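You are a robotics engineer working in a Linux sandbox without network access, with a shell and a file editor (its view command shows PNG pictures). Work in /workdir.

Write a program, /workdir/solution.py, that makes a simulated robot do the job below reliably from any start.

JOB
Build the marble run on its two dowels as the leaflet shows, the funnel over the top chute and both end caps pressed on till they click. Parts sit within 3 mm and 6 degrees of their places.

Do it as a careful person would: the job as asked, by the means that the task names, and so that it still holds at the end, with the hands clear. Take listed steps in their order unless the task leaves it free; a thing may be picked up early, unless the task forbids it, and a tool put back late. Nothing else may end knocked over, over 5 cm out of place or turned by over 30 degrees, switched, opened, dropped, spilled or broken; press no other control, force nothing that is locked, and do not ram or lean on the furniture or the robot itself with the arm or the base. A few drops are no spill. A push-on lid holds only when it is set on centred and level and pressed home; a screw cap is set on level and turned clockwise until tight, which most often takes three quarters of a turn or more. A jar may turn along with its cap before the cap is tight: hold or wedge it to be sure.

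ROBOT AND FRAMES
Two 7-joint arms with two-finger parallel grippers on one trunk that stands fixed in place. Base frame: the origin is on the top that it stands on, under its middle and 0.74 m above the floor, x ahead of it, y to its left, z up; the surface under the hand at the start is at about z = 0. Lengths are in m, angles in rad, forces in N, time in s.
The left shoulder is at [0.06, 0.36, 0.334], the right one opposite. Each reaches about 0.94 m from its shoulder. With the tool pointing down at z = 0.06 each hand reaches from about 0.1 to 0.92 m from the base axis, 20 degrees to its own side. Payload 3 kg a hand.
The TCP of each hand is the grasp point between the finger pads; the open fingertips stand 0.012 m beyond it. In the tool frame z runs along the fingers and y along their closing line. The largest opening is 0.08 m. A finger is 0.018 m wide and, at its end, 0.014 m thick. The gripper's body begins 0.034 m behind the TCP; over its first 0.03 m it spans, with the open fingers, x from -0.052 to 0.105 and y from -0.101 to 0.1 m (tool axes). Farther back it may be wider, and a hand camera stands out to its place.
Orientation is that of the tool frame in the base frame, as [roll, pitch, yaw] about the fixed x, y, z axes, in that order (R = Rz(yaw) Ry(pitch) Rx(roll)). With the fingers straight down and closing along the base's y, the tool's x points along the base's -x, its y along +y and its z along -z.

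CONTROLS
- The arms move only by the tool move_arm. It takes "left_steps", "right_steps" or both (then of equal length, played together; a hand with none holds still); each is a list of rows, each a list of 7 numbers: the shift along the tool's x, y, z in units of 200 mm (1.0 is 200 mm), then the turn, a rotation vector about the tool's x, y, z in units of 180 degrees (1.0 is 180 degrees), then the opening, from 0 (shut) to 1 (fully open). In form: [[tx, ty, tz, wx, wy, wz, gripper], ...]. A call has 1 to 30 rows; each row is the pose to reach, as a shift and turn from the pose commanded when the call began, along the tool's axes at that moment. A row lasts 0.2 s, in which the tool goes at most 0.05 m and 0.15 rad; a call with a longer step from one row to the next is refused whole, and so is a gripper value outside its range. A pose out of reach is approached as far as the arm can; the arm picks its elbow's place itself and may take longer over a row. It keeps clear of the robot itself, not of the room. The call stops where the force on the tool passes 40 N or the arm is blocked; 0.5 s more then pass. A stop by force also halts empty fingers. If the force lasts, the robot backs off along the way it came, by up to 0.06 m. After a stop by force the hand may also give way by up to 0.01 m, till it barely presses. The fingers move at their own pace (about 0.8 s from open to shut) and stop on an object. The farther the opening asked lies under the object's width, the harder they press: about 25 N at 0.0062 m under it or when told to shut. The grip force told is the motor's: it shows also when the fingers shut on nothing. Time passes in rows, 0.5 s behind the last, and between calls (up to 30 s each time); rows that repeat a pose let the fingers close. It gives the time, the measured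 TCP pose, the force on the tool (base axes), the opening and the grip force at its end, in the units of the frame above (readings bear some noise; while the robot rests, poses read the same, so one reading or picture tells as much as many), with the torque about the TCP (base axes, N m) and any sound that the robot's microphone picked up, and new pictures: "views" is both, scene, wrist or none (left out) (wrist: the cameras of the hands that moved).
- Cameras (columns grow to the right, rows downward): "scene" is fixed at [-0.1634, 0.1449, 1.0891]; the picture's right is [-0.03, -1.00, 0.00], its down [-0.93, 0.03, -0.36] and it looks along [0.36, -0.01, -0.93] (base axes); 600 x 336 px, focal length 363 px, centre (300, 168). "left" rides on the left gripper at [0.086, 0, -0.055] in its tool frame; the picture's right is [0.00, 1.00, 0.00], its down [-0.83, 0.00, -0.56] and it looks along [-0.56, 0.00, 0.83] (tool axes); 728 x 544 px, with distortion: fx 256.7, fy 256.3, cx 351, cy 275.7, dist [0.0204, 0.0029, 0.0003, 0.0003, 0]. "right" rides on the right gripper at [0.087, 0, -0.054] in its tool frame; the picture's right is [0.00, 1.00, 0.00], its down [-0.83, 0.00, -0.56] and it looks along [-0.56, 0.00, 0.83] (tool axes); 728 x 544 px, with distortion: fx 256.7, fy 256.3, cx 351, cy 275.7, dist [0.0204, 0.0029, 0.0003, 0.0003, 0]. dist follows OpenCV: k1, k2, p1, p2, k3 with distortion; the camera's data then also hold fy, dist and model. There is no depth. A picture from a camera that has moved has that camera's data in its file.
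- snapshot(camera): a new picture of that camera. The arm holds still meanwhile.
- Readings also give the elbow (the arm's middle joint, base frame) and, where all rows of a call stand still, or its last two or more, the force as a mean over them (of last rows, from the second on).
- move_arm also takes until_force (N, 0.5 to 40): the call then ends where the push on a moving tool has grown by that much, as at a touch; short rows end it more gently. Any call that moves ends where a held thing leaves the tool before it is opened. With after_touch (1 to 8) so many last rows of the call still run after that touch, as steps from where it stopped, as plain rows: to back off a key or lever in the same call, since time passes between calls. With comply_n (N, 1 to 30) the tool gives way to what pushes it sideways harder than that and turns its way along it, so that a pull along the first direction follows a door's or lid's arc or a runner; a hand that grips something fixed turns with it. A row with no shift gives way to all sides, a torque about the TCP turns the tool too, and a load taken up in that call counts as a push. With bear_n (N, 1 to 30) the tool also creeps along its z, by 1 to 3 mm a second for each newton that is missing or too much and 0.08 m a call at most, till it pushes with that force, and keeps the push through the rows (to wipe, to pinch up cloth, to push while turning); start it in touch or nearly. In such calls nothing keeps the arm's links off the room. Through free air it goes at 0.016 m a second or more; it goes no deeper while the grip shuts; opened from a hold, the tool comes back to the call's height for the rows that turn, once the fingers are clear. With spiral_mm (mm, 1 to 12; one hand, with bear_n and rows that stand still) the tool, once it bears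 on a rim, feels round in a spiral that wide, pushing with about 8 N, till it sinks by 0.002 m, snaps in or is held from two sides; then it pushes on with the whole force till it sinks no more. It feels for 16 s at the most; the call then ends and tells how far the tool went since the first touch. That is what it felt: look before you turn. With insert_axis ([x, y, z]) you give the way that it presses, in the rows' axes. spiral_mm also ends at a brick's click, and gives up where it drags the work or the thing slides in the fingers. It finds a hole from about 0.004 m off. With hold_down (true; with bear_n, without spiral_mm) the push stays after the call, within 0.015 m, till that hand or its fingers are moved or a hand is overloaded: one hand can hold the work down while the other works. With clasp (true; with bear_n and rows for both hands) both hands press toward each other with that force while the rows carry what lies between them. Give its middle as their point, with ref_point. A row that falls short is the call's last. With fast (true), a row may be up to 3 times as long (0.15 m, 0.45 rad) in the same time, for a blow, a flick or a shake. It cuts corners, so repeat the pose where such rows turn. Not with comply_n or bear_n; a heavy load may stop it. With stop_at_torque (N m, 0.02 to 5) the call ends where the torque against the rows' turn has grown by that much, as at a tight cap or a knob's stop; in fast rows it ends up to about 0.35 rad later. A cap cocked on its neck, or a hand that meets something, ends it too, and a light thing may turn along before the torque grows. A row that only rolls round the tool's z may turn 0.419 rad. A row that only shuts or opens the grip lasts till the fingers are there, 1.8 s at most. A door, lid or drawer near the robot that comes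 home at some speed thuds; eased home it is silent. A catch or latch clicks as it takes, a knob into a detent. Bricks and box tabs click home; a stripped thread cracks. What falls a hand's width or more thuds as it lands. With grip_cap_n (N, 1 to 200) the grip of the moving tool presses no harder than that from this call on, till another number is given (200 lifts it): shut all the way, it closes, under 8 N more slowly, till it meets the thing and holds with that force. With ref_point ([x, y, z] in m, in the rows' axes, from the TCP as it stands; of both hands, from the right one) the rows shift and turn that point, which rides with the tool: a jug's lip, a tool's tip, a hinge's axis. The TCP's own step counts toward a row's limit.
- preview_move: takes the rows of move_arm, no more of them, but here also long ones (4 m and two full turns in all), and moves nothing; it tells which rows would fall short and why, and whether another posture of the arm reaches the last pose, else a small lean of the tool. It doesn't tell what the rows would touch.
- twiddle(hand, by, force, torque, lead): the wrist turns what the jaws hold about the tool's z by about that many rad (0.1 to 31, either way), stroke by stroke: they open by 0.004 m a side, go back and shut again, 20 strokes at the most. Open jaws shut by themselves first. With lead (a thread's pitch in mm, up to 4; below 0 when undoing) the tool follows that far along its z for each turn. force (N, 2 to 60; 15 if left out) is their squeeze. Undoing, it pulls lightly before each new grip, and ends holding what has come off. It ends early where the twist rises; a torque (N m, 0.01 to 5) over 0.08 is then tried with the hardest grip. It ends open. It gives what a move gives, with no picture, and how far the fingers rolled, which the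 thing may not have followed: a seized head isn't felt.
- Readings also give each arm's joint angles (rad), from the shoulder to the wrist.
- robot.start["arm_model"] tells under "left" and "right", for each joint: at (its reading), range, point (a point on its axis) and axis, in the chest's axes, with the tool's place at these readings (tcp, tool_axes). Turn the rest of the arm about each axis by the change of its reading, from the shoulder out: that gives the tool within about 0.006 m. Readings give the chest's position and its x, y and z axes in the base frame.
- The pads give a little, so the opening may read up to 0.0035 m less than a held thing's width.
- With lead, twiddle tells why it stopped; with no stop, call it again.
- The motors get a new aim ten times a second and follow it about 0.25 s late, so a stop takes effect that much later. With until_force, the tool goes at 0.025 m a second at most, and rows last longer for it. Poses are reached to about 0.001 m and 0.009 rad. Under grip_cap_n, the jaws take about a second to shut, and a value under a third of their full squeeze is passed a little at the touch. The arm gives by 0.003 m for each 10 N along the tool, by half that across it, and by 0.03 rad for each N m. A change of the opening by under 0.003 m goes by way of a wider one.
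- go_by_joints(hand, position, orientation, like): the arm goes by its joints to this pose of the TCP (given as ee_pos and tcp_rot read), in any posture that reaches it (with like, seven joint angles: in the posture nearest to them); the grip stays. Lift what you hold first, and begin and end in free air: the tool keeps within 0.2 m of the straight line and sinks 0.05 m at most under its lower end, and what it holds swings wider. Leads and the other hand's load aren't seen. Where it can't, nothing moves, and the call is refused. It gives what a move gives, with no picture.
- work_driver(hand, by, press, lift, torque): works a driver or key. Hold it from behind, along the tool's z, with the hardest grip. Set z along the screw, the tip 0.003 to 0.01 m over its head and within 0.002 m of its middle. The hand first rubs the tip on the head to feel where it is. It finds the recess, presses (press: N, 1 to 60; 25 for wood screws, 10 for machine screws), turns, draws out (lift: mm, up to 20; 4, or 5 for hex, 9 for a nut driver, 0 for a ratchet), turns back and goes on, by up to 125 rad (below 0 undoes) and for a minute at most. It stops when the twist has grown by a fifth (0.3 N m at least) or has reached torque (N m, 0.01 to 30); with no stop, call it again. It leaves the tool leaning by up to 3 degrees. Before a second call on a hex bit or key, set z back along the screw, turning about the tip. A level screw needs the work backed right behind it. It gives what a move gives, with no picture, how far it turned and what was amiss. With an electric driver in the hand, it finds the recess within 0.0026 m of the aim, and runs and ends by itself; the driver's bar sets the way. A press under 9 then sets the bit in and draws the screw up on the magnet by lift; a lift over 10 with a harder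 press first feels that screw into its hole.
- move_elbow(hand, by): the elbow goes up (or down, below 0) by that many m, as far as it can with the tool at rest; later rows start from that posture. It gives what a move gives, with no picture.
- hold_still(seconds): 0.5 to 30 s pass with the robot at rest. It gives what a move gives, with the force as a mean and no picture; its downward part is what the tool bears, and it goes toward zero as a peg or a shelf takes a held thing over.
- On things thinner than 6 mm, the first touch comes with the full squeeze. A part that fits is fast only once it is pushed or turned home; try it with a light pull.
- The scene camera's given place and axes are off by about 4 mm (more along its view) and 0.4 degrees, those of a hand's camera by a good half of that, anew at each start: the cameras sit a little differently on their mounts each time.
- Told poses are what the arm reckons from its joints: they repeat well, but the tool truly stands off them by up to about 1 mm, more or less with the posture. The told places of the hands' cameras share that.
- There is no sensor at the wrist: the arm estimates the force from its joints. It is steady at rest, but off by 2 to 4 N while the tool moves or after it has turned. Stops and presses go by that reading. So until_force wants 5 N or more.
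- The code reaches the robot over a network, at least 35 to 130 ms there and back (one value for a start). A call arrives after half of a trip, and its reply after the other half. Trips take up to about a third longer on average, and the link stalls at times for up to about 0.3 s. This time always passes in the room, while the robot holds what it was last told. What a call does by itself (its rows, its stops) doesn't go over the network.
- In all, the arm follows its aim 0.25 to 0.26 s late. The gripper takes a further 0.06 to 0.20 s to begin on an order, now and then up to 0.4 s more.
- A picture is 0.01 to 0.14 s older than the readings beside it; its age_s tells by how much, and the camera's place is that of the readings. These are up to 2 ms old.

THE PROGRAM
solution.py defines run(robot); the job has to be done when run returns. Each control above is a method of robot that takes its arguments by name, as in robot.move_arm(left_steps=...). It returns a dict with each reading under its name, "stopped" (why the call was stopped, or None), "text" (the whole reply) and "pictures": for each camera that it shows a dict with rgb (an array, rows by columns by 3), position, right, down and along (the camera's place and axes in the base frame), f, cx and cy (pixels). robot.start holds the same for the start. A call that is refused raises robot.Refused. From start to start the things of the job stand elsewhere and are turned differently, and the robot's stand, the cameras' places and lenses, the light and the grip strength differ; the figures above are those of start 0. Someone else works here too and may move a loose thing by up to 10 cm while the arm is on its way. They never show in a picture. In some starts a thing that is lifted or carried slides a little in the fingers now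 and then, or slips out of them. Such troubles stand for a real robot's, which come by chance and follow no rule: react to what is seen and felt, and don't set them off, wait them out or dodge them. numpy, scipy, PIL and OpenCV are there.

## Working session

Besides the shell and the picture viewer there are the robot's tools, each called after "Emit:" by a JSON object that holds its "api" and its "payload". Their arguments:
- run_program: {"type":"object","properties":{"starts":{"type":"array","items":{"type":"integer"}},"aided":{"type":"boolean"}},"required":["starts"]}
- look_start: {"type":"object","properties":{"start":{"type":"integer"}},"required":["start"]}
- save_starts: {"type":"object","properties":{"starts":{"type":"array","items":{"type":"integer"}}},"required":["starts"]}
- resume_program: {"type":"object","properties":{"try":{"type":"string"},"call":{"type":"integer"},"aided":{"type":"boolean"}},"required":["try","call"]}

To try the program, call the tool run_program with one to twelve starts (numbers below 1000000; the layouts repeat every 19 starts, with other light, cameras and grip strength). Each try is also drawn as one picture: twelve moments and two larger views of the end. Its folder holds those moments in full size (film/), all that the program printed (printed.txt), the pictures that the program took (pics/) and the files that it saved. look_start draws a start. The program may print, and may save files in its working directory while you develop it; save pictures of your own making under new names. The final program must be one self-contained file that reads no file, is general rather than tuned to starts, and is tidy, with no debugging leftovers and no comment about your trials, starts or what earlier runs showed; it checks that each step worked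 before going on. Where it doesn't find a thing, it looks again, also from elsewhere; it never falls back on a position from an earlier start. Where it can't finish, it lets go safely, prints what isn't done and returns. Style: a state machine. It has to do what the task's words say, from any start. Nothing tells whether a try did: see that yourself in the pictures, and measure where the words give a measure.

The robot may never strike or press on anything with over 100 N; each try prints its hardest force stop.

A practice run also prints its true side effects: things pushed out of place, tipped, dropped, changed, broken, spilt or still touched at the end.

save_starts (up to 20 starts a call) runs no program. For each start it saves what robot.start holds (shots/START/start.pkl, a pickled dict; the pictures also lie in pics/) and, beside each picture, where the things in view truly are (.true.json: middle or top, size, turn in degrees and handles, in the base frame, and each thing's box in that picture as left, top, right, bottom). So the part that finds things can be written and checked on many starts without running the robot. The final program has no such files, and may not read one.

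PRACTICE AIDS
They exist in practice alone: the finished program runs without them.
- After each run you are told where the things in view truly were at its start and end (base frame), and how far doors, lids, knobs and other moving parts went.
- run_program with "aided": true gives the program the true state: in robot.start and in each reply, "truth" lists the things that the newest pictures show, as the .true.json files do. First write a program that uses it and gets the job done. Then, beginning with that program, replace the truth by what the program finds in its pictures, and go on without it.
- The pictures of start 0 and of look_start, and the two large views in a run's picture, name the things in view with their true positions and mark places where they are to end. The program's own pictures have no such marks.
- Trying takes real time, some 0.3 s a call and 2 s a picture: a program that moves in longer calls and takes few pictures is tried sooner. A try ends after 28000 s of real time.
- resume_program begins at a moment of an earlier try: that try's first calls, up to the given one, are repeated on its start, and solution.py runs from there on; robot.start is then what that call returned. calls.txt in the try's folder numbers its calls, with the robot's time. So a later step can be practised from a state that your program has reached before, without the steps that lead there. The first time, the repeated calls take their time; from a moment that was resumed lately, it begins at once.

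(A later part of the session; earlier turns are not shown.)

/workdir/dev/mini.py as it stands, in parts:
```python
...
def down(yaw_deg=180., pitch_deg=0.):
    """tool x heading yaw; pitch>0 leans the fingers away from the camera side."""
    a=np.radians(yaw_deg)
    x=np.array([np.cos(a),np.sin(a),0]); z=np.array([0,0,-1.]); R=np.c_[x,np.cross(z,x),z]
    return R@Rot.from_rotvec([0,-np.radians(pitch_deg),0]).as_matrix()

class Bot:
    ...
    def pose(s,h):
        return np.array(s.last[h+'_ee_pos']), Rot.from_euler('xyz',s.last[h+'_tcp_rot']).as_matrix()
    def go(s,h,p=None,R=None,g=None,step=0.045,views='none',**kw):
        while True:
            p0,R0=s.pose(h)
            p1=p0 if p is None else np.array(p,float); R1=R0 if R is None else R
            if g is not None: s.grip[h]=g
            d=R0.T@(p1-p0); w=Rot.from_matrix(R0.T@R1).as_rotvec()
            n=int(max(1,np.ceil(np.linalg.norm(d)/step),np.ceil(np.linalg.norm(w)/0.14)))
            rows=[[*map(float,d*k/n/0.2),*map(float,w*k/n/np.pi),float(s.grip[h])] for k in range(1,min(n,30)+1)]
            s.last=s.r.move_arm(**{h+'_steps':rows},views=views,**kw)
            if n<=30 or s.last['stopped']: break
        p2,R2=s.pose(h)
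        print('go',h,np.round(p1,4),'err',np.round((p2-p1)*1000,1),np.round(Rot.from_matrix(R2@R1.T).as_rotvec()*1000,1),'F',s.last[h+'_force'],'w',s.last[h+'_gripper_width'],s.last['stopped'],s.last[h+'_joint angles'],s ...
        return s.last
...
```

View /tmp/a.png

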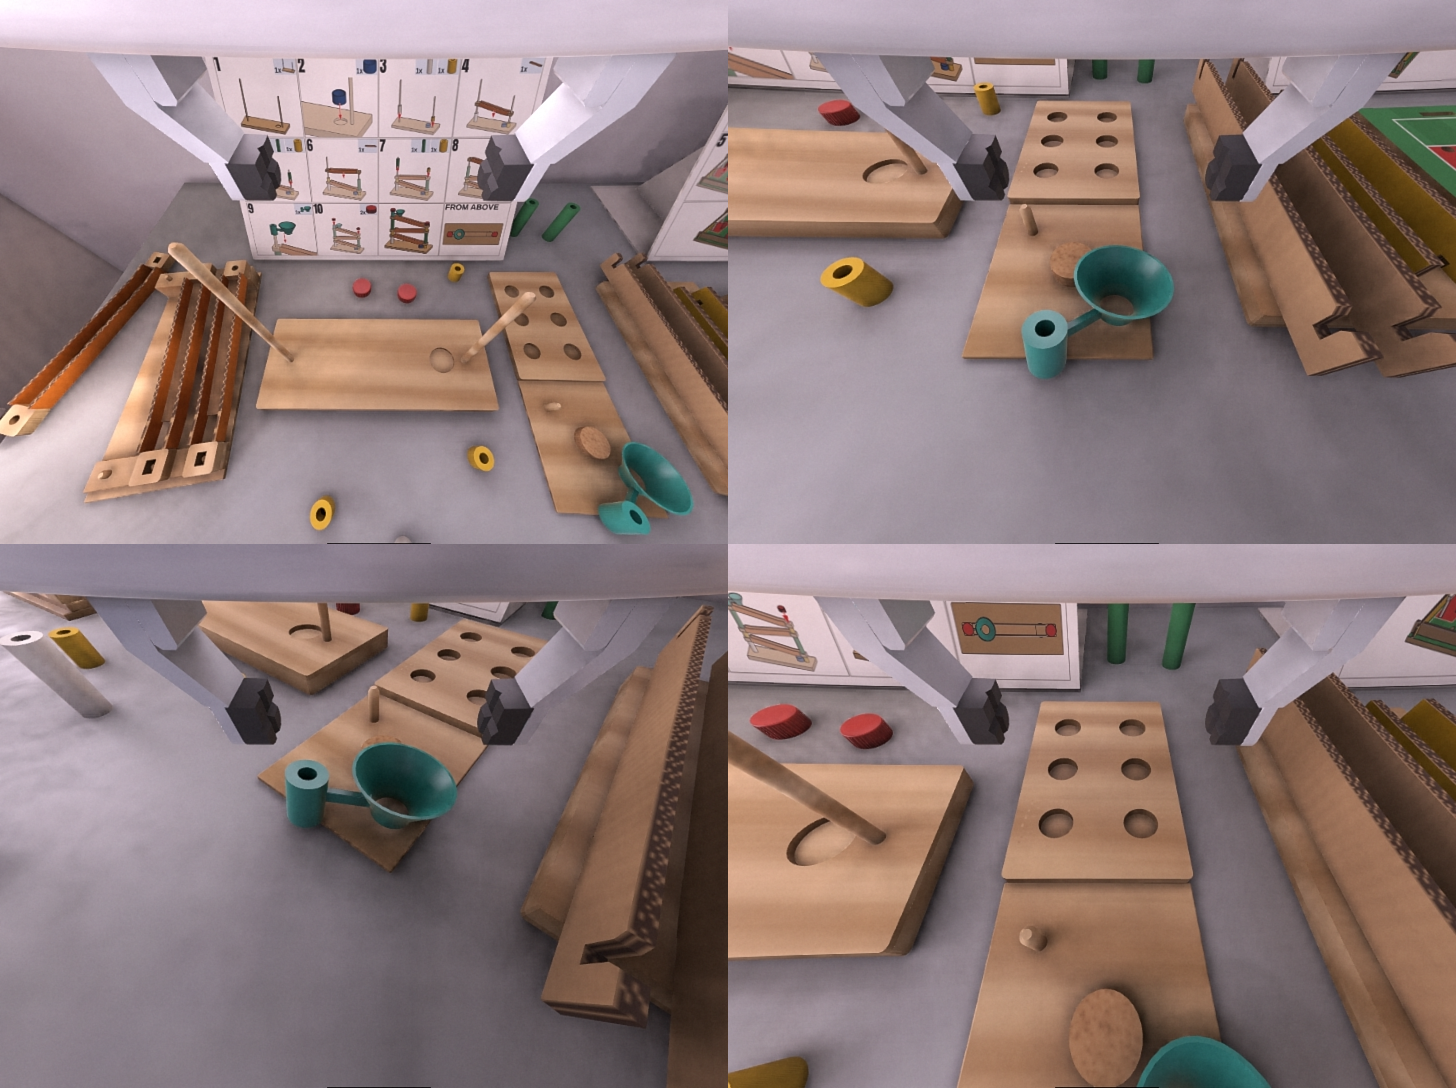

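View /tmp/b.png

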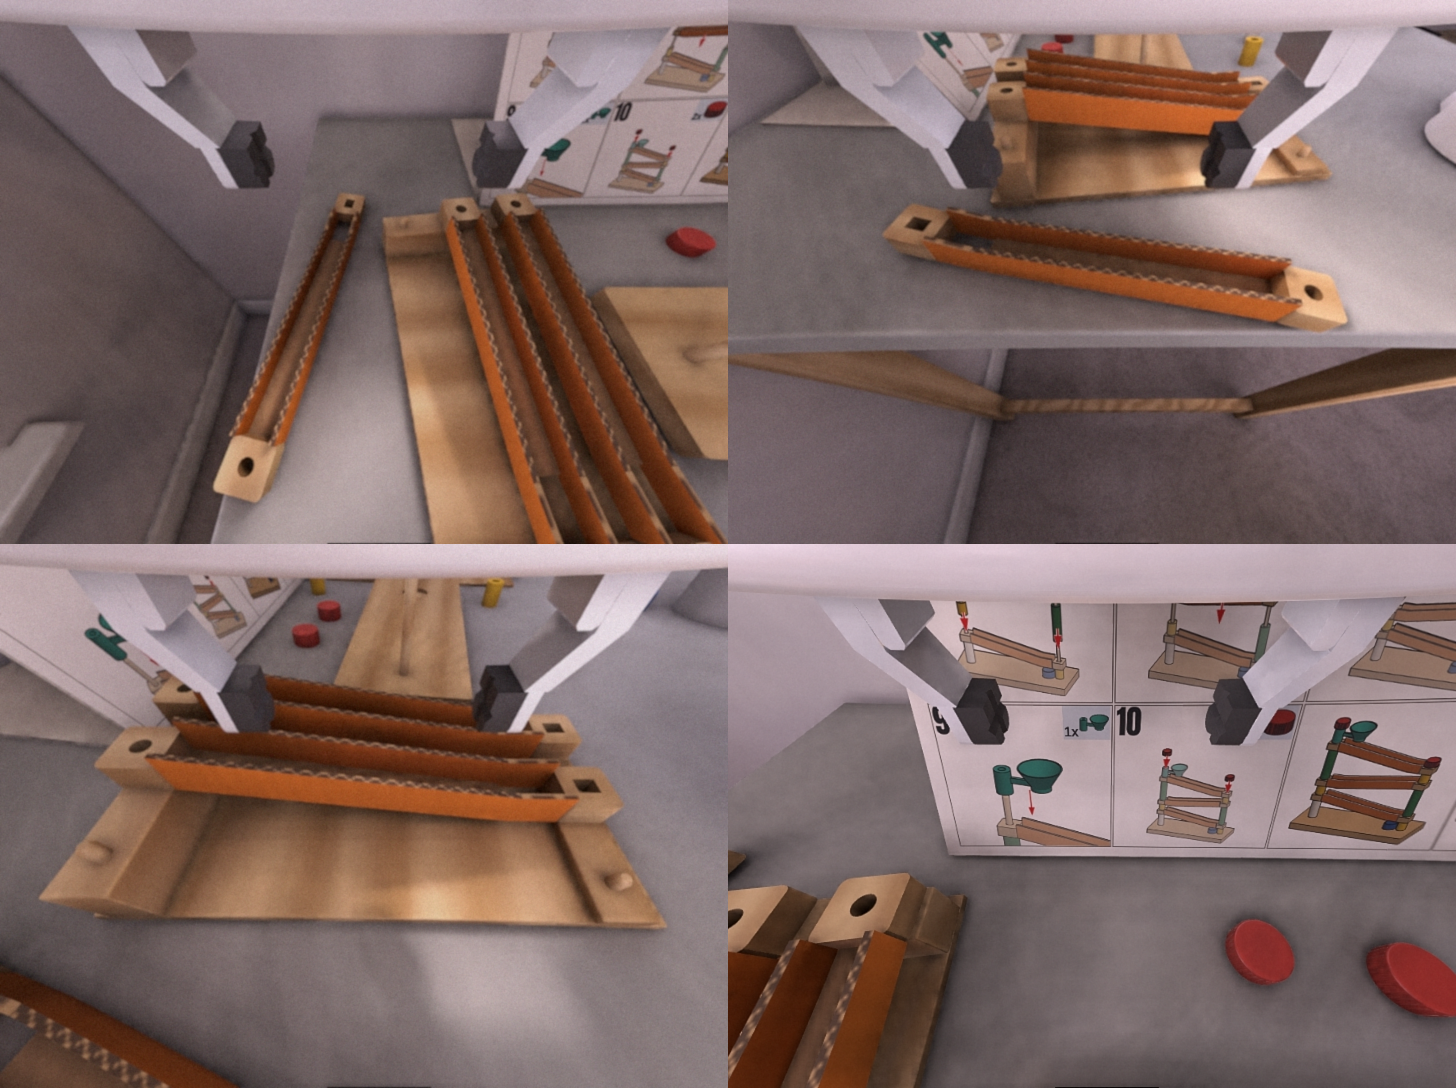

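```bash
cd /workdir; python3 -c "
import pickle,cv2,numpy as np
from scipy.spatial.transform import Rotation as Rot
np.set_printoptions(precision=4,suppress=True,linewidth=200)
tiles=[]
for i in range(19):
    d=pickle.load(open(f'shots/{i}/start.pkl','rb'))
    for h in ['left','right']:
        p=np.array(d[h+'_ee_pos']);R=Rot.from_euler('xyz',d[h+'_tcp_rot']).as_matrix()
        c=d['pictures'][h]
        if i<8: print(i,h,R.T@(c['position']-p),R.T@c['right'],R.T@c['along'],c['f'],c['fy'],c['cx'],c['cy'],c['dist'],c['rgb'].shape)
        im=c['rgb'][:,:,::-1]
        tiles.append(np.hstack([im[320:440,180:280],im[320:440,425:525]]))
tiles+= [tiles[0]*0]*4
cv2.imwrite('/tmp/a.png',np.vstack([np.hstack(tiles[k*6:k*6+6]) for k in range(7)]))
im=pickle.load(open('runs/003_start0/leaf0.pkl','rb'))['pictures']['right']['rgb'][:,:,::-1]
im=np.hstack([im[330:430,185:265],im[330:430,435:515]])
im=(255*(im/255.)**0.55).astype(np.uint8)
cv2.imwrite('/tmp/b.png',cv2.resize(im,None,fx=7,fy=7,interpolation=cv2.INTER_CUBIC))
"
```

```text
0 left [ 0.0854 -0.0002 -0.0549] [-0.0002  1.     -0.0016] [-0.5634  0.0012  0.8262] 256.7 256.3 351.0 275.7 [0.0204 0.0029 0.0003 0.0003 0.    ] (544, 728, 3)
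0 right [ 0.087  -0.0005 -0.0537] [-0.0006  1.     -0.002 ] [-0.5635  0.0014  0.8262] 256.7 256.3 351.0 275.7 [0.0204 0.0029 0.0003 0.0003 0.    ] (544, 728, 3)
1 left [ 0.086  -0.0001 -0.055 ] [-0.0003  1.     -0.0002] [-0.5611  0.0001  0.8278] 256.7 256.3 351.0 275.7 [0.0204 0.0029 0.0003 0.0003 0.    ] (544, 728, 3)
1 right [ 0.0854  0.0002 -0.0543] [-0.0007  1.     -0.0004] [-0.5614 -0.0001  0.8275] 256.7 256.3 351.0 275.7 [0.0204 0.0029 0.0003 0.0003 0.    ] (544, 728, 3)
2 left [ 0.086   0.0001 -0.0549] [-0.0002  1.      0.0004] [-0.5617 -0.0004  0.8273] 256.7 256.3 351.0 275.7 [0.0204 0.0029 0.0003 0.0003 0.    ] (544, 728, 3)
2 right [ 0.0853  0.0001 -0.0541] [-0.0003  1.     -0.0008] [-0.562   0.0005  0.8271] 256.7 256.3 351.0 275.7 [0.0204 0.0029 0.0003 0.0003 0.    ] (544, 728, 3)
3 left [ 0.0861  0.0004 -0.0549] [0.0011 1.     0.0002] [-0.5621  0.0005  0.8271] 256.7 256.3 351.0 275.7 [0.0204 0.0029 0.0003 0.0003 0.    ] (544, 728, 3)
3 right [ 0.0854  0.     -0.0541] [ 0.0019  1.     -0.0004] [-0.5623  0.0014  0.827 ] 256.7 256.3 351.0 275.7 [0.0204 0.0029 0.0003 0.0003 0.    ] (544, 728, 3)
4 left [ 0.0855 -0.0002 -0.055 ] [ 0.0002  1.     -0.0018] [-0.5612  0.0015  0.8276] 256.7 256.3 351.0 275.7 [0.0204 0.0029 0.0003 0.0003 0.    ] (544, 728, 3)
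4 right [ 0.0859  0.0005 -0.0544] [0.0005 1.     0.0001] [-0.5618  0.0002  0.8273] 256.7 256.3 351.0 275.7 [0.0204 0.0029 0.0003 0.0003 0.    ] (544, 728, 3)
5 left [ 0.086  -0.0004 -0.0547] [ 0.0011  1.     -0.0019] [-0.5629  0.0022  0.8265] 256.7 256.3 351.0 275.7 [0.0204 0.0029 0.0003 0.0003 0.    ] (544, 728, 3)
5 right [ 0.0859  0.0003 -0.0541] [0.0017 1.     0.    ] [-0.5626  0.001   0.8267] 256.7 256.3 351.0 275.7 [0.0204 0.0029 0.0003 0.0003 0.    ] (544, 728, 3)
6 left [ 0.0857 -0.0006 -0.0549] [ 0.0014  1.     -0.0018] [-0.5623  0.0022  0.827 ] 256.7 256.3 351.0 275.7 [0.0204 0.0029 0.0003 0.0003 0.    ] (544, 728, 3)
6 right [ 0.086   0.0002 -0.0542] [ 0.0004  1.     -0.0015] [-0.5617  0.0014  0.8274] 256.7 256.3 351.0 275.7 [0.0204 0.0029 0.0003 0.0003 0.    ] (544, 728, 3)
7 left [ 0.0858  0.0001 -0.0547] [ 0.001   1.     -0.0022] [-0.5627  0.0025  0.8267] 256.7 256.3 351.0 275.7 [0.0204 0.0029 0.0003 0.0003 0.    ] (544, 728, 3)
7 right [ 0.0853  0.0001 -0.0543] [ 0.0015  1.     -0.0004] [-0.5634  0.0012  0.8262] 256.7 256.3 351.0 275.7 [0.0204 0.0029 0.0003 0.0003 0.    ] (544, 728, 3)
```

View /tmp/a.png

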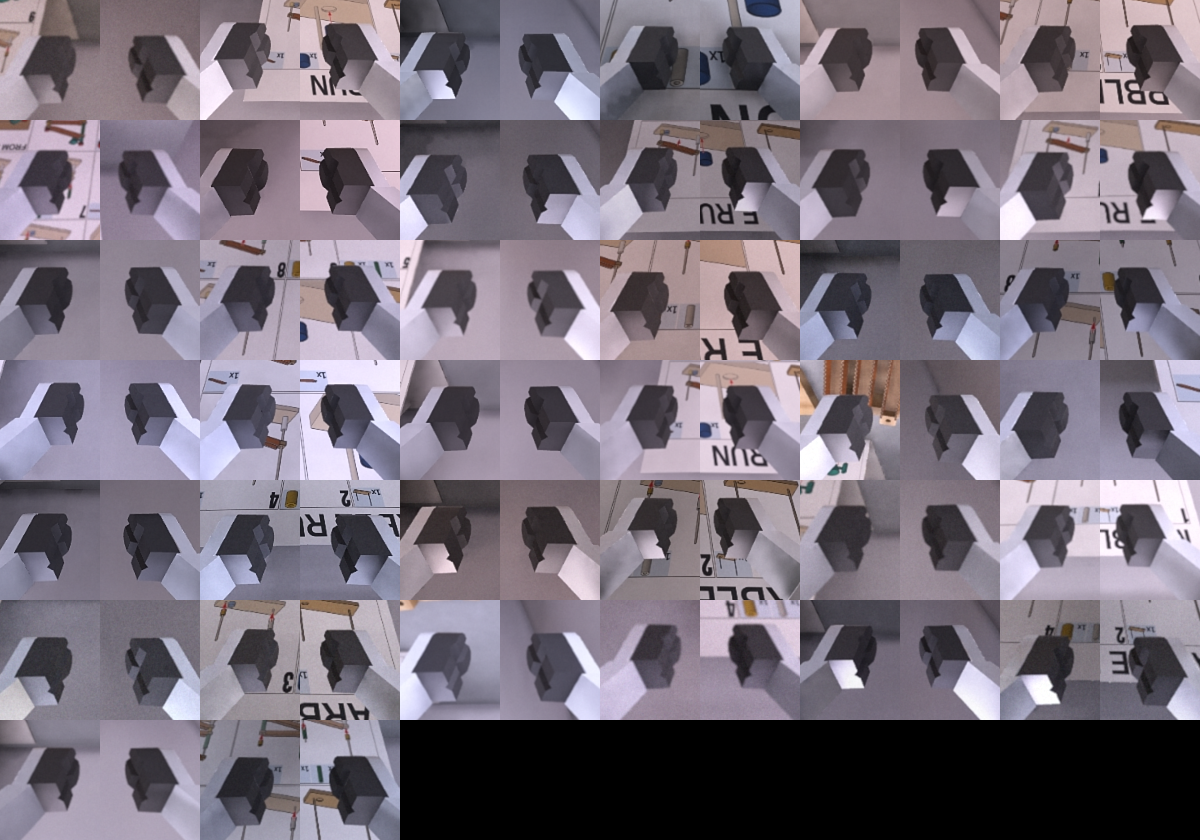

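View /tmp/b.png

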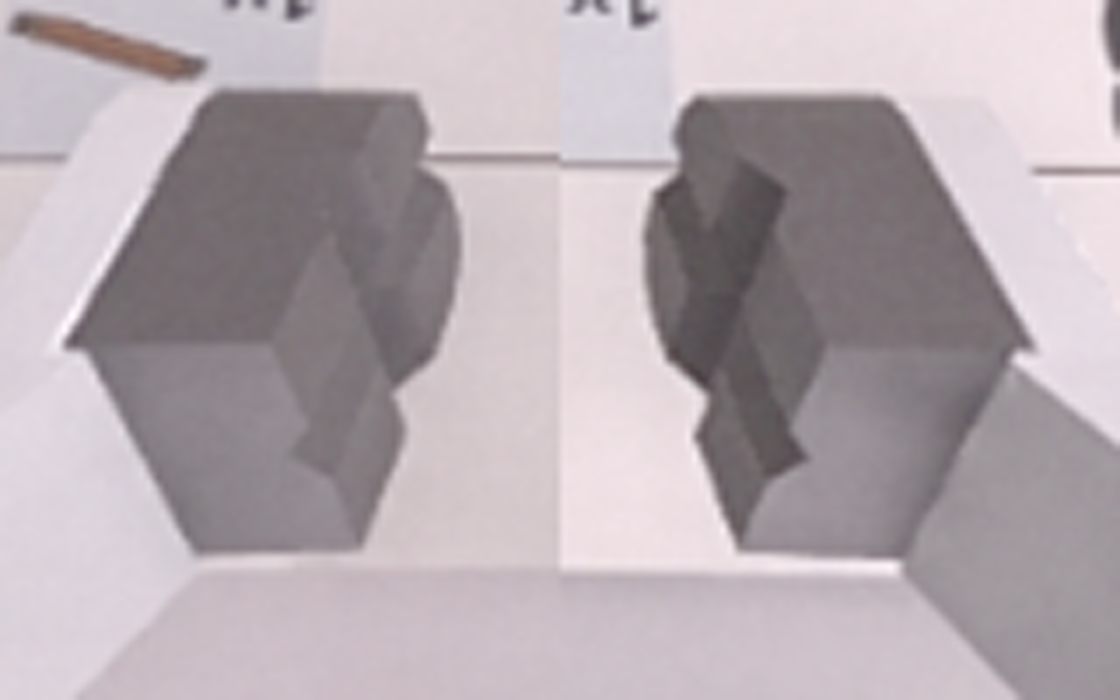

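```bash
cd /workdir; python3 -c "
import pickle,cv2,numpy as np,json,re
from scipy.spatial.transform import Rotation as Rot
np.set_printoptions(precision=4,suppress=True,linewidth=200)
import sys; sys.path.insert(0,'dev')
from mini import down
L=[l for l in open('runs/003_start0/printed.txt') if l.startswith('go')]
names={0:('leaf0',180,15),1:('leaf1',180,15),2:('leaf2',180,12),3:('leaf3',180,12),4:('leaf4',180,5),5:('leaf5',180,5),7:('base0',180,0),9:('fun0',180,0),10:('fun1',217,0),11:('rack0',180,0),12:('ch0',180,0),13:('ch1',90,0),14:('ch2',97,0)}
for k,(n,y,pt) in names.items():
    h=L[k].split()[1]
    a=[np.array(list(map(float,s.split()))) for s in re.findall(r'\[([^\],]*)\]',L[k])[:3]]
    p=a[0]+a[1]/1000;R=Rot.from_rotvec(a[2]/1000).as_matrix()@down(y,pt)
    c=pickle.load(open(f'runs/003_start0/{n}.pkl','rb'))['pictures'][h]
    print(h,R.T@(c['position']-p),R.T@c['right'],R.T@c['along'],c['age_s'])
"
```

```text
right [ 0.087  -0.0006 -0.0529] [-0.0011  1.     -0.0009] [-0.5646  0.0001  0.8255] 0.023
right [ 0.0875  0.     -0.0532] [ 0.0004  1.     -0.0023] [-0.5632  0.0022  0.8264] 0.031
right [ 0.0874 -0.0012 -0.053 ] [ 0.0008  1.0001 -0.0025] [-0.5619  0.0026  0.8272] 0.044
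right [ 0.0871 -0.     -0.0536] [-0.0012  1.     -0.0014] [-0.5643  0.0004  0.8255] 0.025
right [ 0.087  -0.0001 -0.0536] [-0.0003  1.     -0.0022] [-0.5634  0.0016  0.8262] 0.026
right [ 0.0867 -0.0003 -0.0533] [ 0.0002  1.     -0.0018] [-0.5633  0.0017  0.8262] 0.05
right [ 0.0867 -0.0005 -0.0532] [ 0.0012  1.     -0.0021] [-0.5623  0.0024  0.827 ] 0.051
right [ 0.087  -0.0002 -0.0532] [ 0.      1.     -0.0021] [-0.5647  0.0018  0.8252] 0.049
right [ 0.0871 -0.     -0.0538] [-0.0008  1.     -0.0007] [-0.5634  0.0002  0.8261] 0.047
right [ 0.0873 -0.0004 -0.0534] [ 0.0022  1.     -0.0025] [-0.5638  0.0033  0.8259] 0.034
left [ 0.0853 -0.0004 -0.0549] [-0.0004  1.     -0.0013] [-0.5646  0.0008  0.8253] 0.047
left [ 0.0854  0.0003 -0.055 ] [ 0.0018  1.     -0.0027] [-0.5604  0.0031  0.8281] 0.041
left [ 0.0855  0.0007 -0.0548] [-0.0008  1.     -0.0013] [-0.5618  0.0005  0.8272] 0.049
```

```bash
cd /workdir && cat dev/mini.py > solution.py; cat >> solution.py <<'EOF'

def run(robot):
    np.set_printoptions(precision=2,suppress=True,linewidth=200)
    b=Bot(robot); h='right'
    def show(tag,r):
        p=np.array(r[h+'_ee_pos']);R=Rot.from_euler('xyz',r[h+'_tcp_rot']).as_matrix()
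        s=''
        if h in r.get('pictures',{}):
            c=r['pictures'][h]; s=f"cam {c['position']*1000} rel {R.T@(c['position']-p)*1000} {R.T@c['right']*1000} {R.T@c['along']*1000}"
        print(tag,r['time_s'],p*1000,Rot.from_matrix(R@down().T).as_rotvec()*1000,r[h+'_force'],r[h+'_joint angles'],s)
    z=[0,0,0,0,0,0,1]
    show('go',b.go(h,[0.40,0.0,0.33],down(),views='wrist'))
    for k in range(3): show('hold',robot.hold_still(seconds=0.5))
    print(robot.snapshot(camera=h)['pictures'][h]['position']*1000)
    for k in range(3): show('zero',robot.move_arm(right_steps=[z],views='wrist'))
    for ax in range(3):
        for d in [0.3,0.3,0.3,-0.3,-0.3,1,-1,-0.3]:
            row=list(z); row[ax]=d/200
            show(f'ax{ax} {d}',robot.move_arm(right_steps=[row],views='wrist' if abs(d)==1 else 'none'))
    for ax in range(3,6):
        for d in [3,3,-3,-3]:
            row=list(z); row[ax]=d/1000/np.pi
            show(f'ax{ax} {d}',robot.move_arm(right_steps=[row],views='none'))
    for ax in range(3):
        for d in [40,-40,40,-40]:
            row=list(z); row[ax]=d/200
            show(f'ax{ax} {d}',robot.move_arm(right_steps=[row],views='wrist'))
            show('hold',robot.hold_still(seconds=0.5))
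    print(robot.preview_move(right_steps=[[-2,0,0,0,0,0,1]])['text'])
    print(robot.preview_move(right_steps=[[1.6,0,1.5,0,0,0,1]]))
    print(robot.preview_move(right_steps=[[0,0,0,0,0,0.9,1]]))
    print(robot.preview_move(right_steps=[[0,0,0,0,0,0.2,1]]))
EOF
```

```text
(no output)
```

Emit:
{"api": "run_program", "payload": {"starts": [0], "aided": true}}

```text
start 0: the program ran to its end; ended at 57 s after 72 calls; force stops 0; side effects: none; picture: runs/004_start0/film.png
truly, at the start (base frame, m): catch cup middle [0.094, -0.013, 0.009], turned 116.0 degrees; short spacer middle [0.266, -0.015, 0.012], turned -46.0 degrees; medium spacer middle [0.196, 0.07, 0.024], turned 163.0 degrees; marble chute middle [0.412, 0.471, 0.013], turned -12.0 degrees; short spacer middle [0.502, -0.029, 0.012], turned 147.0 degrees; long spacer middle [0.598, -0.151, 0.036], turned -106.0 degrees; marble chute middle [0.369, 0.334, 0.034], turned -173.0 degrees; short spacer middle [0.224, 0.147, 0.012], turned 57.0 degrees; long spacer middle [0.587, -0.21, 0.036], turned -59.0 degrees; marble chute middle [0.375, 0.287, 0.034], turned -173.0 degrees; marble funnel middle [0.246, -0.156, 0.018], turned -53.0 degrees; red end cap middle [0.477, 0.12, 0.007], turned 174.0 degrees; red end cap middle [0.467, 0.05, 0.007], turned 144.0 degrees; marble run leaflet middle [0.629, 0.095, 0.133], turned -90.0 degrees; chute rest middle [0.369, 0.334, 0.022], turned -83.0 degrees; marble run base middle [0.365, 0.095, 0.123], turned -90.0 degrees
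truly, at the end (base frame, m): catch cup middle [0.094, -0.013, 0.009], turned 116.0 degrees; short spacer middle [0.266, -0.015, 0.012], turned -46.0 degrees; medium spacer middle [0.196, 0.07, 0.024], turned 163.0 degrees; marble chute middle [0.412, 0.471, 0.013], turned -12.0 degrees; short spacer middle [0.502, -0.029, 0.012], turned 147.0 degrees; long spacer middle [0.598, -0.151, 0.036], turned -106.0 degrees; marble chute middle [0.369, 0.334, 0.034], turned -173.0 degrees; short spacer middle [0.224, 0.147, 0.012], turned 57.0 degrees; long spacer middle [0.587, -0.21, 0.036], turned -59.0 degrees; marble chute middle [0.375, 0.287, 0.034], turned -173.0 degrees; marble funnel middle [0.246, -0.156, 0.018], turned -53.0 degrees; red end cap middle [0.477, 0.12, 0.007], turned 174.0 degrees; red end cap middle [0.467, 0.05, 0.007], turned 144.0 degrees; chute rest middle [0.369, 0.334, 0.022], turned -83.0 degrees; marble run base middle [0.365, 0.095, 0.123], turned -90.0 degrees; marble run leaflet middle [0.629, 0.095, 0.133], turned -90.0 degrees
.133], 'size': [0.42, 0.193, 0.265], 'yaw': -90.0, 'tilt': 0, 'foot_top_z': [0.0, 0.265]}], 'pictures': {}}
{'stopped': None, 'text': 'every row is in reach', 'every row is in reach': '', 'truth': [{'name': 'catch cup', 'centre': [0.094, -0.013, 0.009], 'size': [0.03, 0.03, 0.018], 'yaw': 116.0, 'tilt': 0, 'foot_top_z': [0.0, 0.018]}, {'name': 'short spacer', 'centre': [0.266, -0.015, 0.012], 'size': [0.02, 0.02, 0.024], 'yaw': -46.0, 'tilt': 0, 'foot_top_z': [0.0, 0.024]}, {'name': 'medium spacer', 'centre': [0.196, 0.07, 0.024], 'size': [0.02, 0.02, 0.048], 'yaw': 163.0, 'tilt': 0, 'foot_top_z': [0.0, 0.048]}, {'name': 'marble chute', 'centre': [0.412, 0.471, 0.013], 'size': [0.246, 0.028, 0.044], 'yaw': -12.0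, 'tilt': 7, 'foot_top_z': [-0.024, 0.05]}, {'name': 'short spacer', 'centre': [0.502, -0.029, 0.012], 'size': [0.02, 0.02, 0.024], 'yaw': 147.0, 'tilt': 0, 'foot_top_z': [0.0, 0.024]}, {'name': 'long spacer', 'centre': [0.598, -0.151, 0.036], 'size': [0.02, 0.02, 0.072], 'yaw': -106.0, 'tilt': 0, 'foot_top_z': [0.0, 0.072]}, {'name': 'marble chute', 'centre': [0.369, 0.334, 0.034], 'size': [0.246, 0.028, 0.044], 'yaw': -173.0, 'tilt': 0, 'foot_top_z': [0.012, 0.056]}, {'name': 'short spacer', 'centre': [0.224, 0.147, 0.012], 'size': [0.02, 0.02, 0.024], 'yaw': 57.0, 'tilt': 0, 'foot_top_z': [0.0, 0.024]}, {'name': 'long spacer', 'centre': [0.587, -0.21, 0.036], 'size': [0.02, 0.02, 0.072], 'yaw': -59.0, 'tilt': 0, 'foot_top_z': [0.0, 0.072]}, {'name': 'marble chute', 'centre': [0.375, 0.287, 0.034], 'size': [0.246, 0.028, 0.044], 'yaw': -173.0, 'tilt': 0, 'foot_top_z': [0.012, 0.056]}, {'name': 'marble funnel', 'centre': [0.246, -0.156, 0.018], 'size': [0.082, 0.052, 0.038], 'yaw': -53.0, 'tilt': 14, 'foot_top_z': [-0.012, 0.048]}, {'name': 'red end cap', 'centre': [0.477, 0.12, 0.007], 'size': [0.028, 0.028, 0.013], 'yaw': 174.0, 'tilt': 0, 'foot_top_z': [0.0, 0.013]}, {'name': 'red end cap', 'centre': [0.467, 0.05, 0.007], 'size': [0.028, 0.028, 0.013], 'yaw': 144.0, 'tilt': 0, 'foot_top_z': [0.0, 0.013]}, {'name': 'chute rest', 'centre': [0.369, 0.334, 0.022], 'size': [0.13, 0.26, 0.044], 'yaw': -83.0, 'tilt': 0, 'foot_top_z': [0.0, 0.044]}, {'name': 'marble run base', 'centre': [0.365, 0.095, 0.123], 'size': [0.28, 0.11, 0.246], 'yaw': -90.0, 'tilt': 0, 'foot_top_z': [0.0, 0.247]}, {'name': 'marble run leaflet', 'centre': [0.629, 0.095, 0.133], 'size': [0.42, 0.193, 0.265], 'yaw': -90.0, 'tilt': 0, 'foot_top_z': [0.0, 0.265]}], 'pictures': {}}
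```

```bash
cd /workdir; cat runs/004*/printed.txt | sed 's/  */ /g' | cut -c1-260
```

```text
go right [0.4 0. 0.33] err [-0.2 -0.3 -0.3] [-0.6 -2. 0.4] F [0.0, 0.7, 0.1] w 0.08 None [0.679, -0.154, 0.129, 2.251, 0.023, 1.042, 0.798] 1.1
go 1.1 [399.8 -0.3 329.7] [-0.59 -2. 0.41] [0.0, 0.7, 0.1] [0.679, -0.154, 0.129, 2.251, 0.023, 1.042, 0.798] cam [312.9 -0.5 383. ] rel [ 86.79 -0.2 -53.47] [ -1.01 1000. -2.79] [-563.15 1.76 826.43]
hold 2.2 [400.2 -0.1 329.8] [-0.59 -0. 0.41] [-0.4, 0.9, -1.0] [0.679, -0.152, 0.129, 2.25, 0.023, 1.044, 0.796] 
hold 3.3 [400.2 -0.1 329.8] [-0.59 -0. 0.41] [-0.6, 0.9, -1.1] [0.679, -0.152, 0.129, 2.25, 0.023, 1.044, 0.796] 
hold 4.3 [400.2 -0.1 329.8] [-0.59 -0. 0.41] [-0.4, 0.6, -1.1] [0.679, -0.152, 0.129, 2.25, 0.023, 1.044, 0.796] 
[313.4 -0.3 383.2]
zero 5.2 [400.2 -0.1 329.8] [-0.59 -0. 0.41] [-0.6, 0.9, -0.8] [0.679, -0.152, 0.129, 2.25, 0.023, 1.044, 0.796] cam [313.4 -0.3 383.2] rel [ 86.8 -0.2 -53.4] [ -0.61 1000. -2.39] [-563.7 1.56 826.1 ]
zero 6.0 [400.2 -0.1 329.8] [-0.59 -0. 0.41] [-0.6, 0.8, -0.8] [0.679, -0.152, 0.129, 2.25, 0.023, 1.044, 0.796] cam [313.4 -0.3 383.2] rel [ 86.8 -0.2 -53.4] [ -0.61 1000. -2.39] [-563.6 1.56 826.1 ]
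zero 6.8 [400.2 -0.1 329.8] [-0.59 -0. 0.41] [-0.9, 0.6, -1.0] [0.679, -0.152, 0.129, 2.25, 0.023, 1.044, 0.796] cam [313.4 -0.3 383.2] rel [ 86.8 -0.2 -53.4] [ -0.61 1000. -2.39] [-563.6 1.56 826.1 ]
ax0 0.3 7.5 [400.2 -0.1 329.8] [-0.59 -0. 0.41] [-0.5, 0.5, -0.9] [0.679, -0.152, 0.129, 2.25, 0.023, 1.044, 0.796] 
ax0 0.3 8.3 [399.2 -0.2 329.7] [-0.59 -0. 0.41] [0.6, -0.3, -1.5] [0.681, -0.155, 0.131, 2.251, 0.023, 1.044, 0.798] 
ax0 0.3 9.2 [399.3 -0.2 329.8] [-0.59 -0. 0.41] [0.6, -0.6, -1.2] [0.681, -0.155, 0.131, 2.251, 0.023, 1.044, 0.798] 
ax0 -0.3 9.9 [399.3 -0.2 329.7] [-0.59 -0. 0.41] [0.0, -0.7, -1.5] [0.681, -0.155, 0.131, 2.251, 0.023, 1.044, 0.798] 
ax0 -0.3 10.7 [399.3 -0.2 329.8] [-0.59 -0. 0.41] [0.4, -0.9, -1.6] [0.681, -0.155, 0.131, 2.251, 0.023, 1.044, 0.798] 
ax0 1 11.5 [399.3 -0.2 329.7] [-0.59 -0. 0.41] [0.5, -0.9, -1.1] [0.681, -0.155, 0.131, 2.251, 0.023, 1.044, 0.798] cam [312.4 -0.3 383.2] rel [ 86.9 -0.1 -53.5] [ -0.51 1000. -2.39] [-563.6 1.66 826.1 ]
ax0 -1 12.3 [399.3 -0.2 329.7] [-0.59 -0. 0.41] [0.5, -0.5, -1.5] [0.681, -0.155, 0.131, 2.251, 0.023, 1.044, 0.798] cam [312.4 -0.3 383.2] rel [ 86.9 -0.1 -53.5] [ -0.51 1000. -2.39] [-563.6 1.66 826.1 ]
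ax0 -0.3 13.1 [400.3 -0.1 329.5] [-0.59 -0. 0.41] [1.4, 0.5, -0.9] [0.679, -0.152, 0.129, 2.25, 0.023, 1.044, 0.796] 
ax1 0.3 13.8 [400.3 -0.1 329.5] [-0.59 -0. 0.41] [1.6, 0.2, -1.2] [0.679, -0.152, 0.129, 2.25, 0.023, 1.044, 0.796] 
ax1 0.3 14.6 [400.5 0.8 329.7] [-0.59 -0. 0.41] [1.4, 0.1, -0.7] [0.679, -0.15, 0.131, 2.248, 0.023, 1.044, 0.798] 
ax1 0.3 15.3 [400.5 0.7 329.6] [-0.59 -0. 0.41] [1.7, -0.2, -1.0] [0.679, -0.15, 0.131, 2.248, 0.023, 1.044, 0.798] 
ax1 -0.3 16.1 [400.5 0.8 329.7] [-0.59 -0. 0.41] [1.3, -0.4, -0.9] [0.679, -0.15, 0.131, 2.248, 0.023, 1.044, 0.798] 
ax1 -0.3 16.9 [400.5 0.7 329.6] [-0.59 -0. 0.41] [1.1, -0.5, -1.0] [0.679, -0.15, 0.131, 2.248, 0.023, 1.044, 0.798] 
ax1 1 17.6 [400.5 0.7 329.6] [-0.59 -0. 0.41] [1.0, -0.4, -1.0] [0.679, -0.15, 0.131, 2.248, 0.023, 1.044, 0.798] cam [313.4 0.6 383.2] rel [ 87.1 -0.1 -53.6] [ -0.31 1000. -2.19] [-563.7 1.66 826.1 ]
ax1 -1 18.4 [400.5 0.7 329.7] [-0.59 -0. 0.41] [1.1, -0.5, -1.0] [0.679, -0.15, 0.131, 2.248, 0.023, 1.044, 0.798] cam [313.4 0.7 383.2] rel [ 87.1 0. -53.5] [ -0.31 1000. -2.19] [-563.7 1.66 826.1 ]
ax1 -0.3 19.2 [400.2 -0.3 329.6] [-0.59 -0. 0.41] [-0.2, 0.0, -0.7] [0.679, -0.152, 0.129, 2.25, 0.023, 1.044, 0.796] 
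ax2 0.3 20.0 [400.2 -0.3 329.6] [-0.59 -0. 0.41] [-0.2, 0.0, -1.1] [0.679, -0.152, 0.129, 2.25, 0.023, 1.044, 0.796] 
ax2 0.3 20.7 [400.2 -0.3 329.6] [-0.59 -0. 0.41] [-0.1, 0.3, -0.9] [0.679, -0.152, 0.129, 2.25, 0.023, 1.044, 0.796] 
ax2 0.3 21.5 [400.2 -0.3 329.6] [-0.59 -0. 0.41] [0.0, 0.3, -1.2] [0.679, -0.152, 0.129, 2.25, 0.023, 1.044, 0.796] 
ax2 -0.3 22.3 [400.2 -0.3 329.6] [-0.59 -0. 0.41] [0.3, 0.5, -0.9] [0.679, -0.152, 0.129, 2.25, 0.023, 1.044, 0.796] 
ax2 -0.3 23.0 [400.2 -0.3 329.6] [-0.59 -0. 0.41] [0.2, 0.3, -1.1] [0.679, -0.152, 0.129, 2.25, 0.023, 1.044, 0.796] 
ax2 1 23.8 [400.2 -0.3 328.4] [-0.59 -0. 0.41] [1.3, -0.1, -1.3] [0.679, -0.152, 0.129, 2.251, 0.023, 1.04, 0.796] cam [313.5 -0.4 381.8] rel [ 86.7 -0.1 -53.4] [ -0.31 1000. -2.49] [-563.5 1.86 826.1 ]
ax2 -1 24.6 [400.2 -0.3 329.7] [-0.59 -0. 0.41] [0.7, -0.2, -1.4] [0.679, -0.152, 0.129, 2.25, 0.023, 1.044, 0.796] cam [313.4 -0.6 383. ] rel [ 86.8 -0.3 -53.3] [ -0.71 1000. -2.29] [-563.5 1.46 826.2 ]
ax2 -0.3 25.4 [400.4 -0.3 330.5] [-0.59 -0. 0.41] [1.2, -1.0, -0.7] [0.679, -0.154, 0.131, 2.248, 0.023, 1.045, 0.796] 
ax3 3 26.1 [400.4 -0.3 330.4] [-0.59 -0. 0.41] [0.8, -1.2, -1.2] [0.679, -0.154, 0.129, 2.248, 0.023, 1.045, 0.796] 
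ax3 3 26.9 [400.4 -0.3 330.4] [-0.59 -0. 0.41] [0.6, -0.9, -1.3] [0.679, -0.154, 0.129, 2.248, 0.023, 1.045, 0.796] 
ax3 -3 27.7 [400.4 -0.3 330.4] [-0.59 -0. 0.41] [0.8, -0.7, -1.6] [0.679, -0.154, 0.129, 2.248, 0.023, 1.045, 0.796] 
ax3 -3 28.4 [400.4 -0.3 330.4] [-0.59 -0. 0.41] [0.8, -0.6, -1.3] [0.679, -0.154, 0.129, 2.248, 0.023, 1.045, 0.796] 
ax4 3 29.2 [400.4 -0.3 330.4] [-0.59 -0. 0.41] [0.8, -0.6, -1.2] [0.679, -0.154, 0.129, 2.248, 0.023, 1.045, 0.796] 
ax4 3 30.0 [400.6 -0.3 330.5] [-0.41 9. 0.41] [-0.2, -0.2, -1.1] [0.679, -0.15, 0.127, 2.243, 0.03, 1.052, 0.791] 
ax4 -3 30.8 [400.4 -0.3 330.2] [-0.59 -0. 0.41] [0.8, 0.3, -0.4] [0.679, -0.154, 0.131, 2.25, 0.023, 1.045, 0.796] 
ax4 -3 31.5 [400.4 -0.3 330.4] [-0.59 -0. 0.41] [0.8, -0.1, -0.6] [0.679, -0.154, 0.131, 2.248, 0.023, 1.045, 0.796] 
ax5 3 32.3 [400.4 -0.3 330.4] [-0.59 -0. 0.41] [1.1, -0.4, -0.6] [0.679, -0.154, 0.131, 2.248, 0.023, 1.045, 0.796] 
ax5 3 33.1 [400.5 -0.3 330.3] [ 0.59 -0. -8.59] [0.3, -1.6, -0.7] [0.677, -0.154, 0.131, 2.248, 0.023, 1.045, 0.805] 
ax5 -3 33.8 [400.5 -0.4 330.3] [ 0.59 -0. -1.59] [0.7, -0.6, -0.8] [0.677, -0.154, 0.131, 2.248, 0.023, 1.045, 0.796] 
ax5 -3 34.6 [400.4 -0.3 330.3] [0.59 0. 0.59] [0.4, -0.6, -1.1] [0.677, -0.154, 0.131, 2.25, 0.023, 1.045, 0.796] 
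ax0 40 35.4 [360.2 0.5 330.1] [ 1.59 -4. 0.6 ] [1.3, -0.1, -0.1] [0.703, -0.234, 0.166, 2.334, 0.044, 1.037, 0.843] cam [273.3 0.2 383.1] rel [ 86.69 -0.16 -53.35] [ -0.9 1000. -1.4] [-562.7 0.65 826.66]
hold 36.5 [360.6 0.3 329.8] [0.59 0. 0.59] [0.2, 0.2, 0.6] [0.702, -0.232, 0.164, 2.332, 0.044, 1.04, 0.841] 
ax0 -40 37.2 [400. -0.8 329.6] [-1.59 4. 0.41] [-0.1, -0.8, -1.3] [0.67, -0.152, 0.138, 2.25, 0.026, 1.047, 0.792] cam [313.3 -0.9 383.3] rel [ 86.91 -0.15 -53.35] [ -1.1 1000. -2.2] [-564.51 1.29 825.45]
hold 38.3 [400.2 -0.2 330.1] [-0.59 -0. 0.41] [1.3, -0.6, -0.5] [0.67, -0.154, 0.138, 2.25, 0.024, 1.044, 0.794] 
ax0 40 39.1 [359.6 -0.4 330.1] [ 1.59 -4. -0.4 ] [0.3, 0.4, -0.1] [0.695, -0.239, 0.173, 2.337, 0.045, 1.037, 0.84] cam [272.6 -0.6 383.2] rel [ 86.79 -0.15 -53.45] [ 0.5 1000. -1.41] [-562.7 1.41 826.66]
hold 40.2 [360.3 -0.5 329.9] [0.59 0. 0.41] [0.7, -0.6, -0.5] [0.695, -0.236, 0.171, 2.334, 0.047, 1.04, 0.838] 
ax0 -40 40.9 [400.6 -0.6 329.6] [-1.59 4. 0.41] [-0.9, -0.7, -0.6] [0.661, -0.152, 0.145, 2.248, 0.026, 1.047, 0.792] cam [313.9 -0.8 383.3] rel [ 86.91 -0.25 -53.35] [ -0.7 1000. -2.4] [-564.41 1.49 825.55]
hold 42.0 [400.2 -0.4 329.9] [0.41 0. 0.41] [-1.3, -0.4, -1.0] [0.663, -0.154, 0.145, 2.25, 0.026, 1.044, 0.794] 
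ax1 40 42.8 [400.3 40.5 330.8] [-1.59 0. -1.59] [0.3, -0.5, -1.1] [0.681, -0.063, 0.183, 2.145, 0.012, 1.059, 0.859] cam [313.4 40.5 384.2] rel [ 86.9 -0.22 -53.4 ] [ 0.29 1000. -1.09] [-563.2 0.91 826.4 ]
hold 43.9 [400.1 40.2 330.6] [0.41 0. 0.41] [0.3, -1.0, 0.2] [0.681, -0.065, 0.182, 2.149, 0.014, 1.056, 0.857] 
ax1 -40 44.8 [399.8 -0.6 329.5] [0.41 0. 0.41] [0.8, -0.2, -0.3] [0.654, -0.155, 0.154, 2.253, 0.028, 1.044, 0.792] cam [312.9 -1.2 383.4] rel [ 86.9 -0.54 -53.9 ] [ -0.61 1000. -2.19] [-563.5 1.53 826.1 ]
hold 45.9 [400.1 -0.1 329.8] [0.41 0. 0.41] [1.2, 1.1, -1.6] [0.654, -0.154, 0.154, 2.25, 0.028, 1.044, 0.792] 
ax1 40 46.7 [400.2 40.6 330.4] [-1.59 -0. 0.41] [0.9, 0.0, -0.2] [0.674, -0.063, 0.192, 2.147, 0.012, 1.058, 0.859] cam [313.3 40.5 383.7] rel [ 86.9 -0.15 -53.3 ] [ -0.81 1000. -1.59] [-563.3 0.79 826.2 ]
hold 47.8 [400.1 39.9 329.8] [0.41 0. 0.41] [0.3, 0.7, -1.1] [0.672, -0.065, 0.19, 2.15, 0.014, 1.054, 0.855] 
ax1 -40 48.6 [400.3 -0.2 330.1] [1.59 0. 0.41] [-0.4, 0.7, 0.2] [0.646, -0.155, 0.161, 2.251, 0.03, 1.042, 0.791] cam [313.3 -0.4 383.4] rel [ 87. -0.08 -53.3 ] [ -0.31 1000.01 -2.41] [-564. 1.86 825.8 ]
hold 49.6 [400.3 0.3 330.3] [0.41 0. 0.41] [0.4, 0.4, -0.1] [0.646, -0.152, 0.162, 2.248, 0.028, 1.045, 0.792] 
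ax2 40 50.4 [399.8 -0.1 290.2] [0.41 0. 0.41] [-0.6, -0.1, -0.1] [0.642, -0.11, 0.168, 2.309, 0.023, 0.939, 0.798] cam [312.9 -0.7 343.7] rel [ 86.9 -0.54 -53.5 ] [ -0.91 1000. -2.19] [-563.6 1.33 826. ]
hold 51.5 [399.6 -0.2 290.2] [0.41 0. 0.41] [-0.4, -0.2, -0.3] [0.642, -0.11, 0.168, 2.309, 0.023, 0.941, 0.798] 
ax2 -40 52.3 [400.3 0.2 330. ] [0.41 0. 0.41] [1.6, -0.4, -1.5] [0.639, -0.154, 0.169, 2.25, 0.03, 1.044, 0.791] cam [313.2 -0.1 383.6] rel [ 87.1 -0.24 -53.6 ] [ -0.51 1000. -1.39] [-563.8 0.83 826. ]
hold 53.4 [400.3 0.3 329.9] [0.41 0. 0.41] [0.8, -0.6, -1.2] [0.639, -0.154, 0.169, 2.248, 0.03, 1.044, 0.791] 
ax2 40 54.1 [399.5 0.2 289.7] [0.41 0. 0.41] [0.6, 0.3, -1.0] [0.635, -0.108, 0.176, 2.309, 0.024, 0.941, 0.796] cam [312.6 -0. 343.3] rel [ 86.9 -0.14 -53.6 ] [ -0.51 1000. -1.49] [-563.4 0.93 826.2 ]
hold 55.2 [400.1 0.1 289.9] [0.41 0. 0.41] [-0.4, -0.5, -1.0] [0.635, -0.108, 0.175, 2.307, 0.023, 0.941, 0.796] 
ax2 -40 56.0 [399.9 -0.1 330.2] [0.41 0. 0.41] [-0.3, -0.3, -1.5] [0.632, -0.155, 0.175, 2.25, 0.031, 1.044, 0.791] cam [312.8 -0.4 383.5] rel [ 87.1 -0.24 -53.3 ] [ -0.21 1000. -1.49] [-563.9 1.03 825.8 ]
hold 57.0 [400. 0.1 330.1] [0.41 0. 0.41] [-0.9, 0.3, -1.3] [0.632, -0.154, 0.175, 2.25, 0.031, 1.044, 0.791] 
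right hand would fall short: row 1 (row 1: the arm is stretched; short by 0.05 m and 0.0 rad; no clear posture reaches the last pose from here; it does with the tool turned by [0.367, -0.367, 0.0] rad about the base axes)
{'stopped': None, 'text': "right hand would fall short: row 1 (row 1: the arm would meet the robot's body; short by 0.056 m and 0.0 rad; no clear posture reaches the last pose from here; it does with the tool turned by [0.0, 0.524, 0.0] rad about the base axes
{'stopped': None, 'text': "right hand would fall short: row 1 (row 1: the arm would meet the robot's body; short by 0.0 m and 0.838 rad; another posture of the arm reaches the last pose)", 'right hand would fall short': "row 1 (row 1: the arm would meet the ro
{'stopped': None, 'text': 'every row is in reach', 'every row is in reach': '', 'truth': [{'name': 'catch cup', 'centre': [0.094, -0.013, 0.009], 'size': [0.03, 0.03, 0.018], 'yaw': 116.0, 'tilt': 0, 'foot_top_z': [0.0, 0.018]}, {'name': 'short spacer', 'centr
```

```bash
cd /workdir && python3 - <<'EOF'
s=open('dev/mini.py').read()
s=s.replace("def go(s,h,p=None,R=None,g=None,step=0.045,views='none',**kw):","def go(s,h,p=None,R=None,g=None,step=0.045,views='none',rest=0,**kw):")
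s=s.replace("s.n=0\n","s.n=0; s.cmd={h:s.pose(h) for h in ('left','right')}\n")
s=s.replace("            p0,R0=s.pose(h)\n","            p0,R0=s.cmd[h]\n")
s=s.replace("            s.last=s.r.move_arm(**{h+'_steps':rows},views=views,**kw)\n","""            m=len(rows); rows+=[rows[-1]]*min(rest,30-m)
            s.last=s.r.move_arm(**{h+'_steps':rows},views=views,**kw)
            s.cmd[h]=s.pose(h) if s.last['stopped'] or 'bear_n' in kw else (p0+R0@d*m/n,R0@Rot.from_rotvec(w*m/n).as_matrix())
""")
s=s.replace("s.last[h+'_joint angles'],s.last['time_s'])","s.last[h+'_gripper_force'],s.last['time_s'],[l for l in s.last['text'].split('\\n') if not l.startswith(('left_','right_','chest','time_s','left joints','right joints'))])")
open('dev/mini.py','w').write(s)
EOF
cat dev/mini.py > solution.py; cat >> solution.py <<'EOF'

def run(robot):
    b=Bot(robot); h='right'; out=[]
    def v(name,p,yaw,pitch=0,g=1):
        r=b.go(h,p,down(yaw,pitch),g=g,views='wrist',rest=5)
        out.append((name,r))
    b.go(h,[0.40,0.0,0.33],down())
    for yaw in [180,120,240,290]: v('B',[0.365,-0.014,0.235],yaw)
    b.go(h,[0.365,0.0,0.30],down(290))
    for yaw in [290,240,180,130]: v('A',[0.365,0.204,0.285],yaw)
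    v('ch',[0.40,0.30,0.29],180,-25)
    b.go(h,[0.38,0.34,0.29],down(187))
    v('ch',[0.38,0.335,0.11],187)
    v('ch',[0.30,0.33,0.075],187)
    v('ch',[0.44,0.33,0.10],187)
    b.go(h,[0.38,0.34,0.12],down(187))
    b.go(h,[0.38,0.34,0.30],down(187))
    b.go(h,[0.44,0.09,0.30],down(180))
    v('base',[0.42,0.09,0.24],180,-25)
    b.go(h,[0.42,0.09,0.3],down(180))
    b.go(h,[0.24,0.05,0.3],down(270))
    v('sp',[0.21,0.07,0.08],270)
    v('sp',[0.25,-0.015,0.075],230)
    v('sp',[0.25,-0.015,0.075],180,10)
    v('cup',[0.14,-0.013,0.09],300)
    v('cup',[0.11,-0.013,0.05],340)
    b.go(h,[0.2,-0.1,0.1],down(300))
    for yaw in [307,260,217,170,127]: v('fun',[0.25,-0.156,0.075],yaw)
    v('fun',[0.33,-0.156,0.09],180,-20)
    v('g',[0.33,-0.156,0.12],180,0,0.35)
    v('g',[0.33,-0.156,0.12],180,0,0.0)
    pickle.dump(out,open('views.pkl','wb'))
EOF
```

```text
(no output)
```

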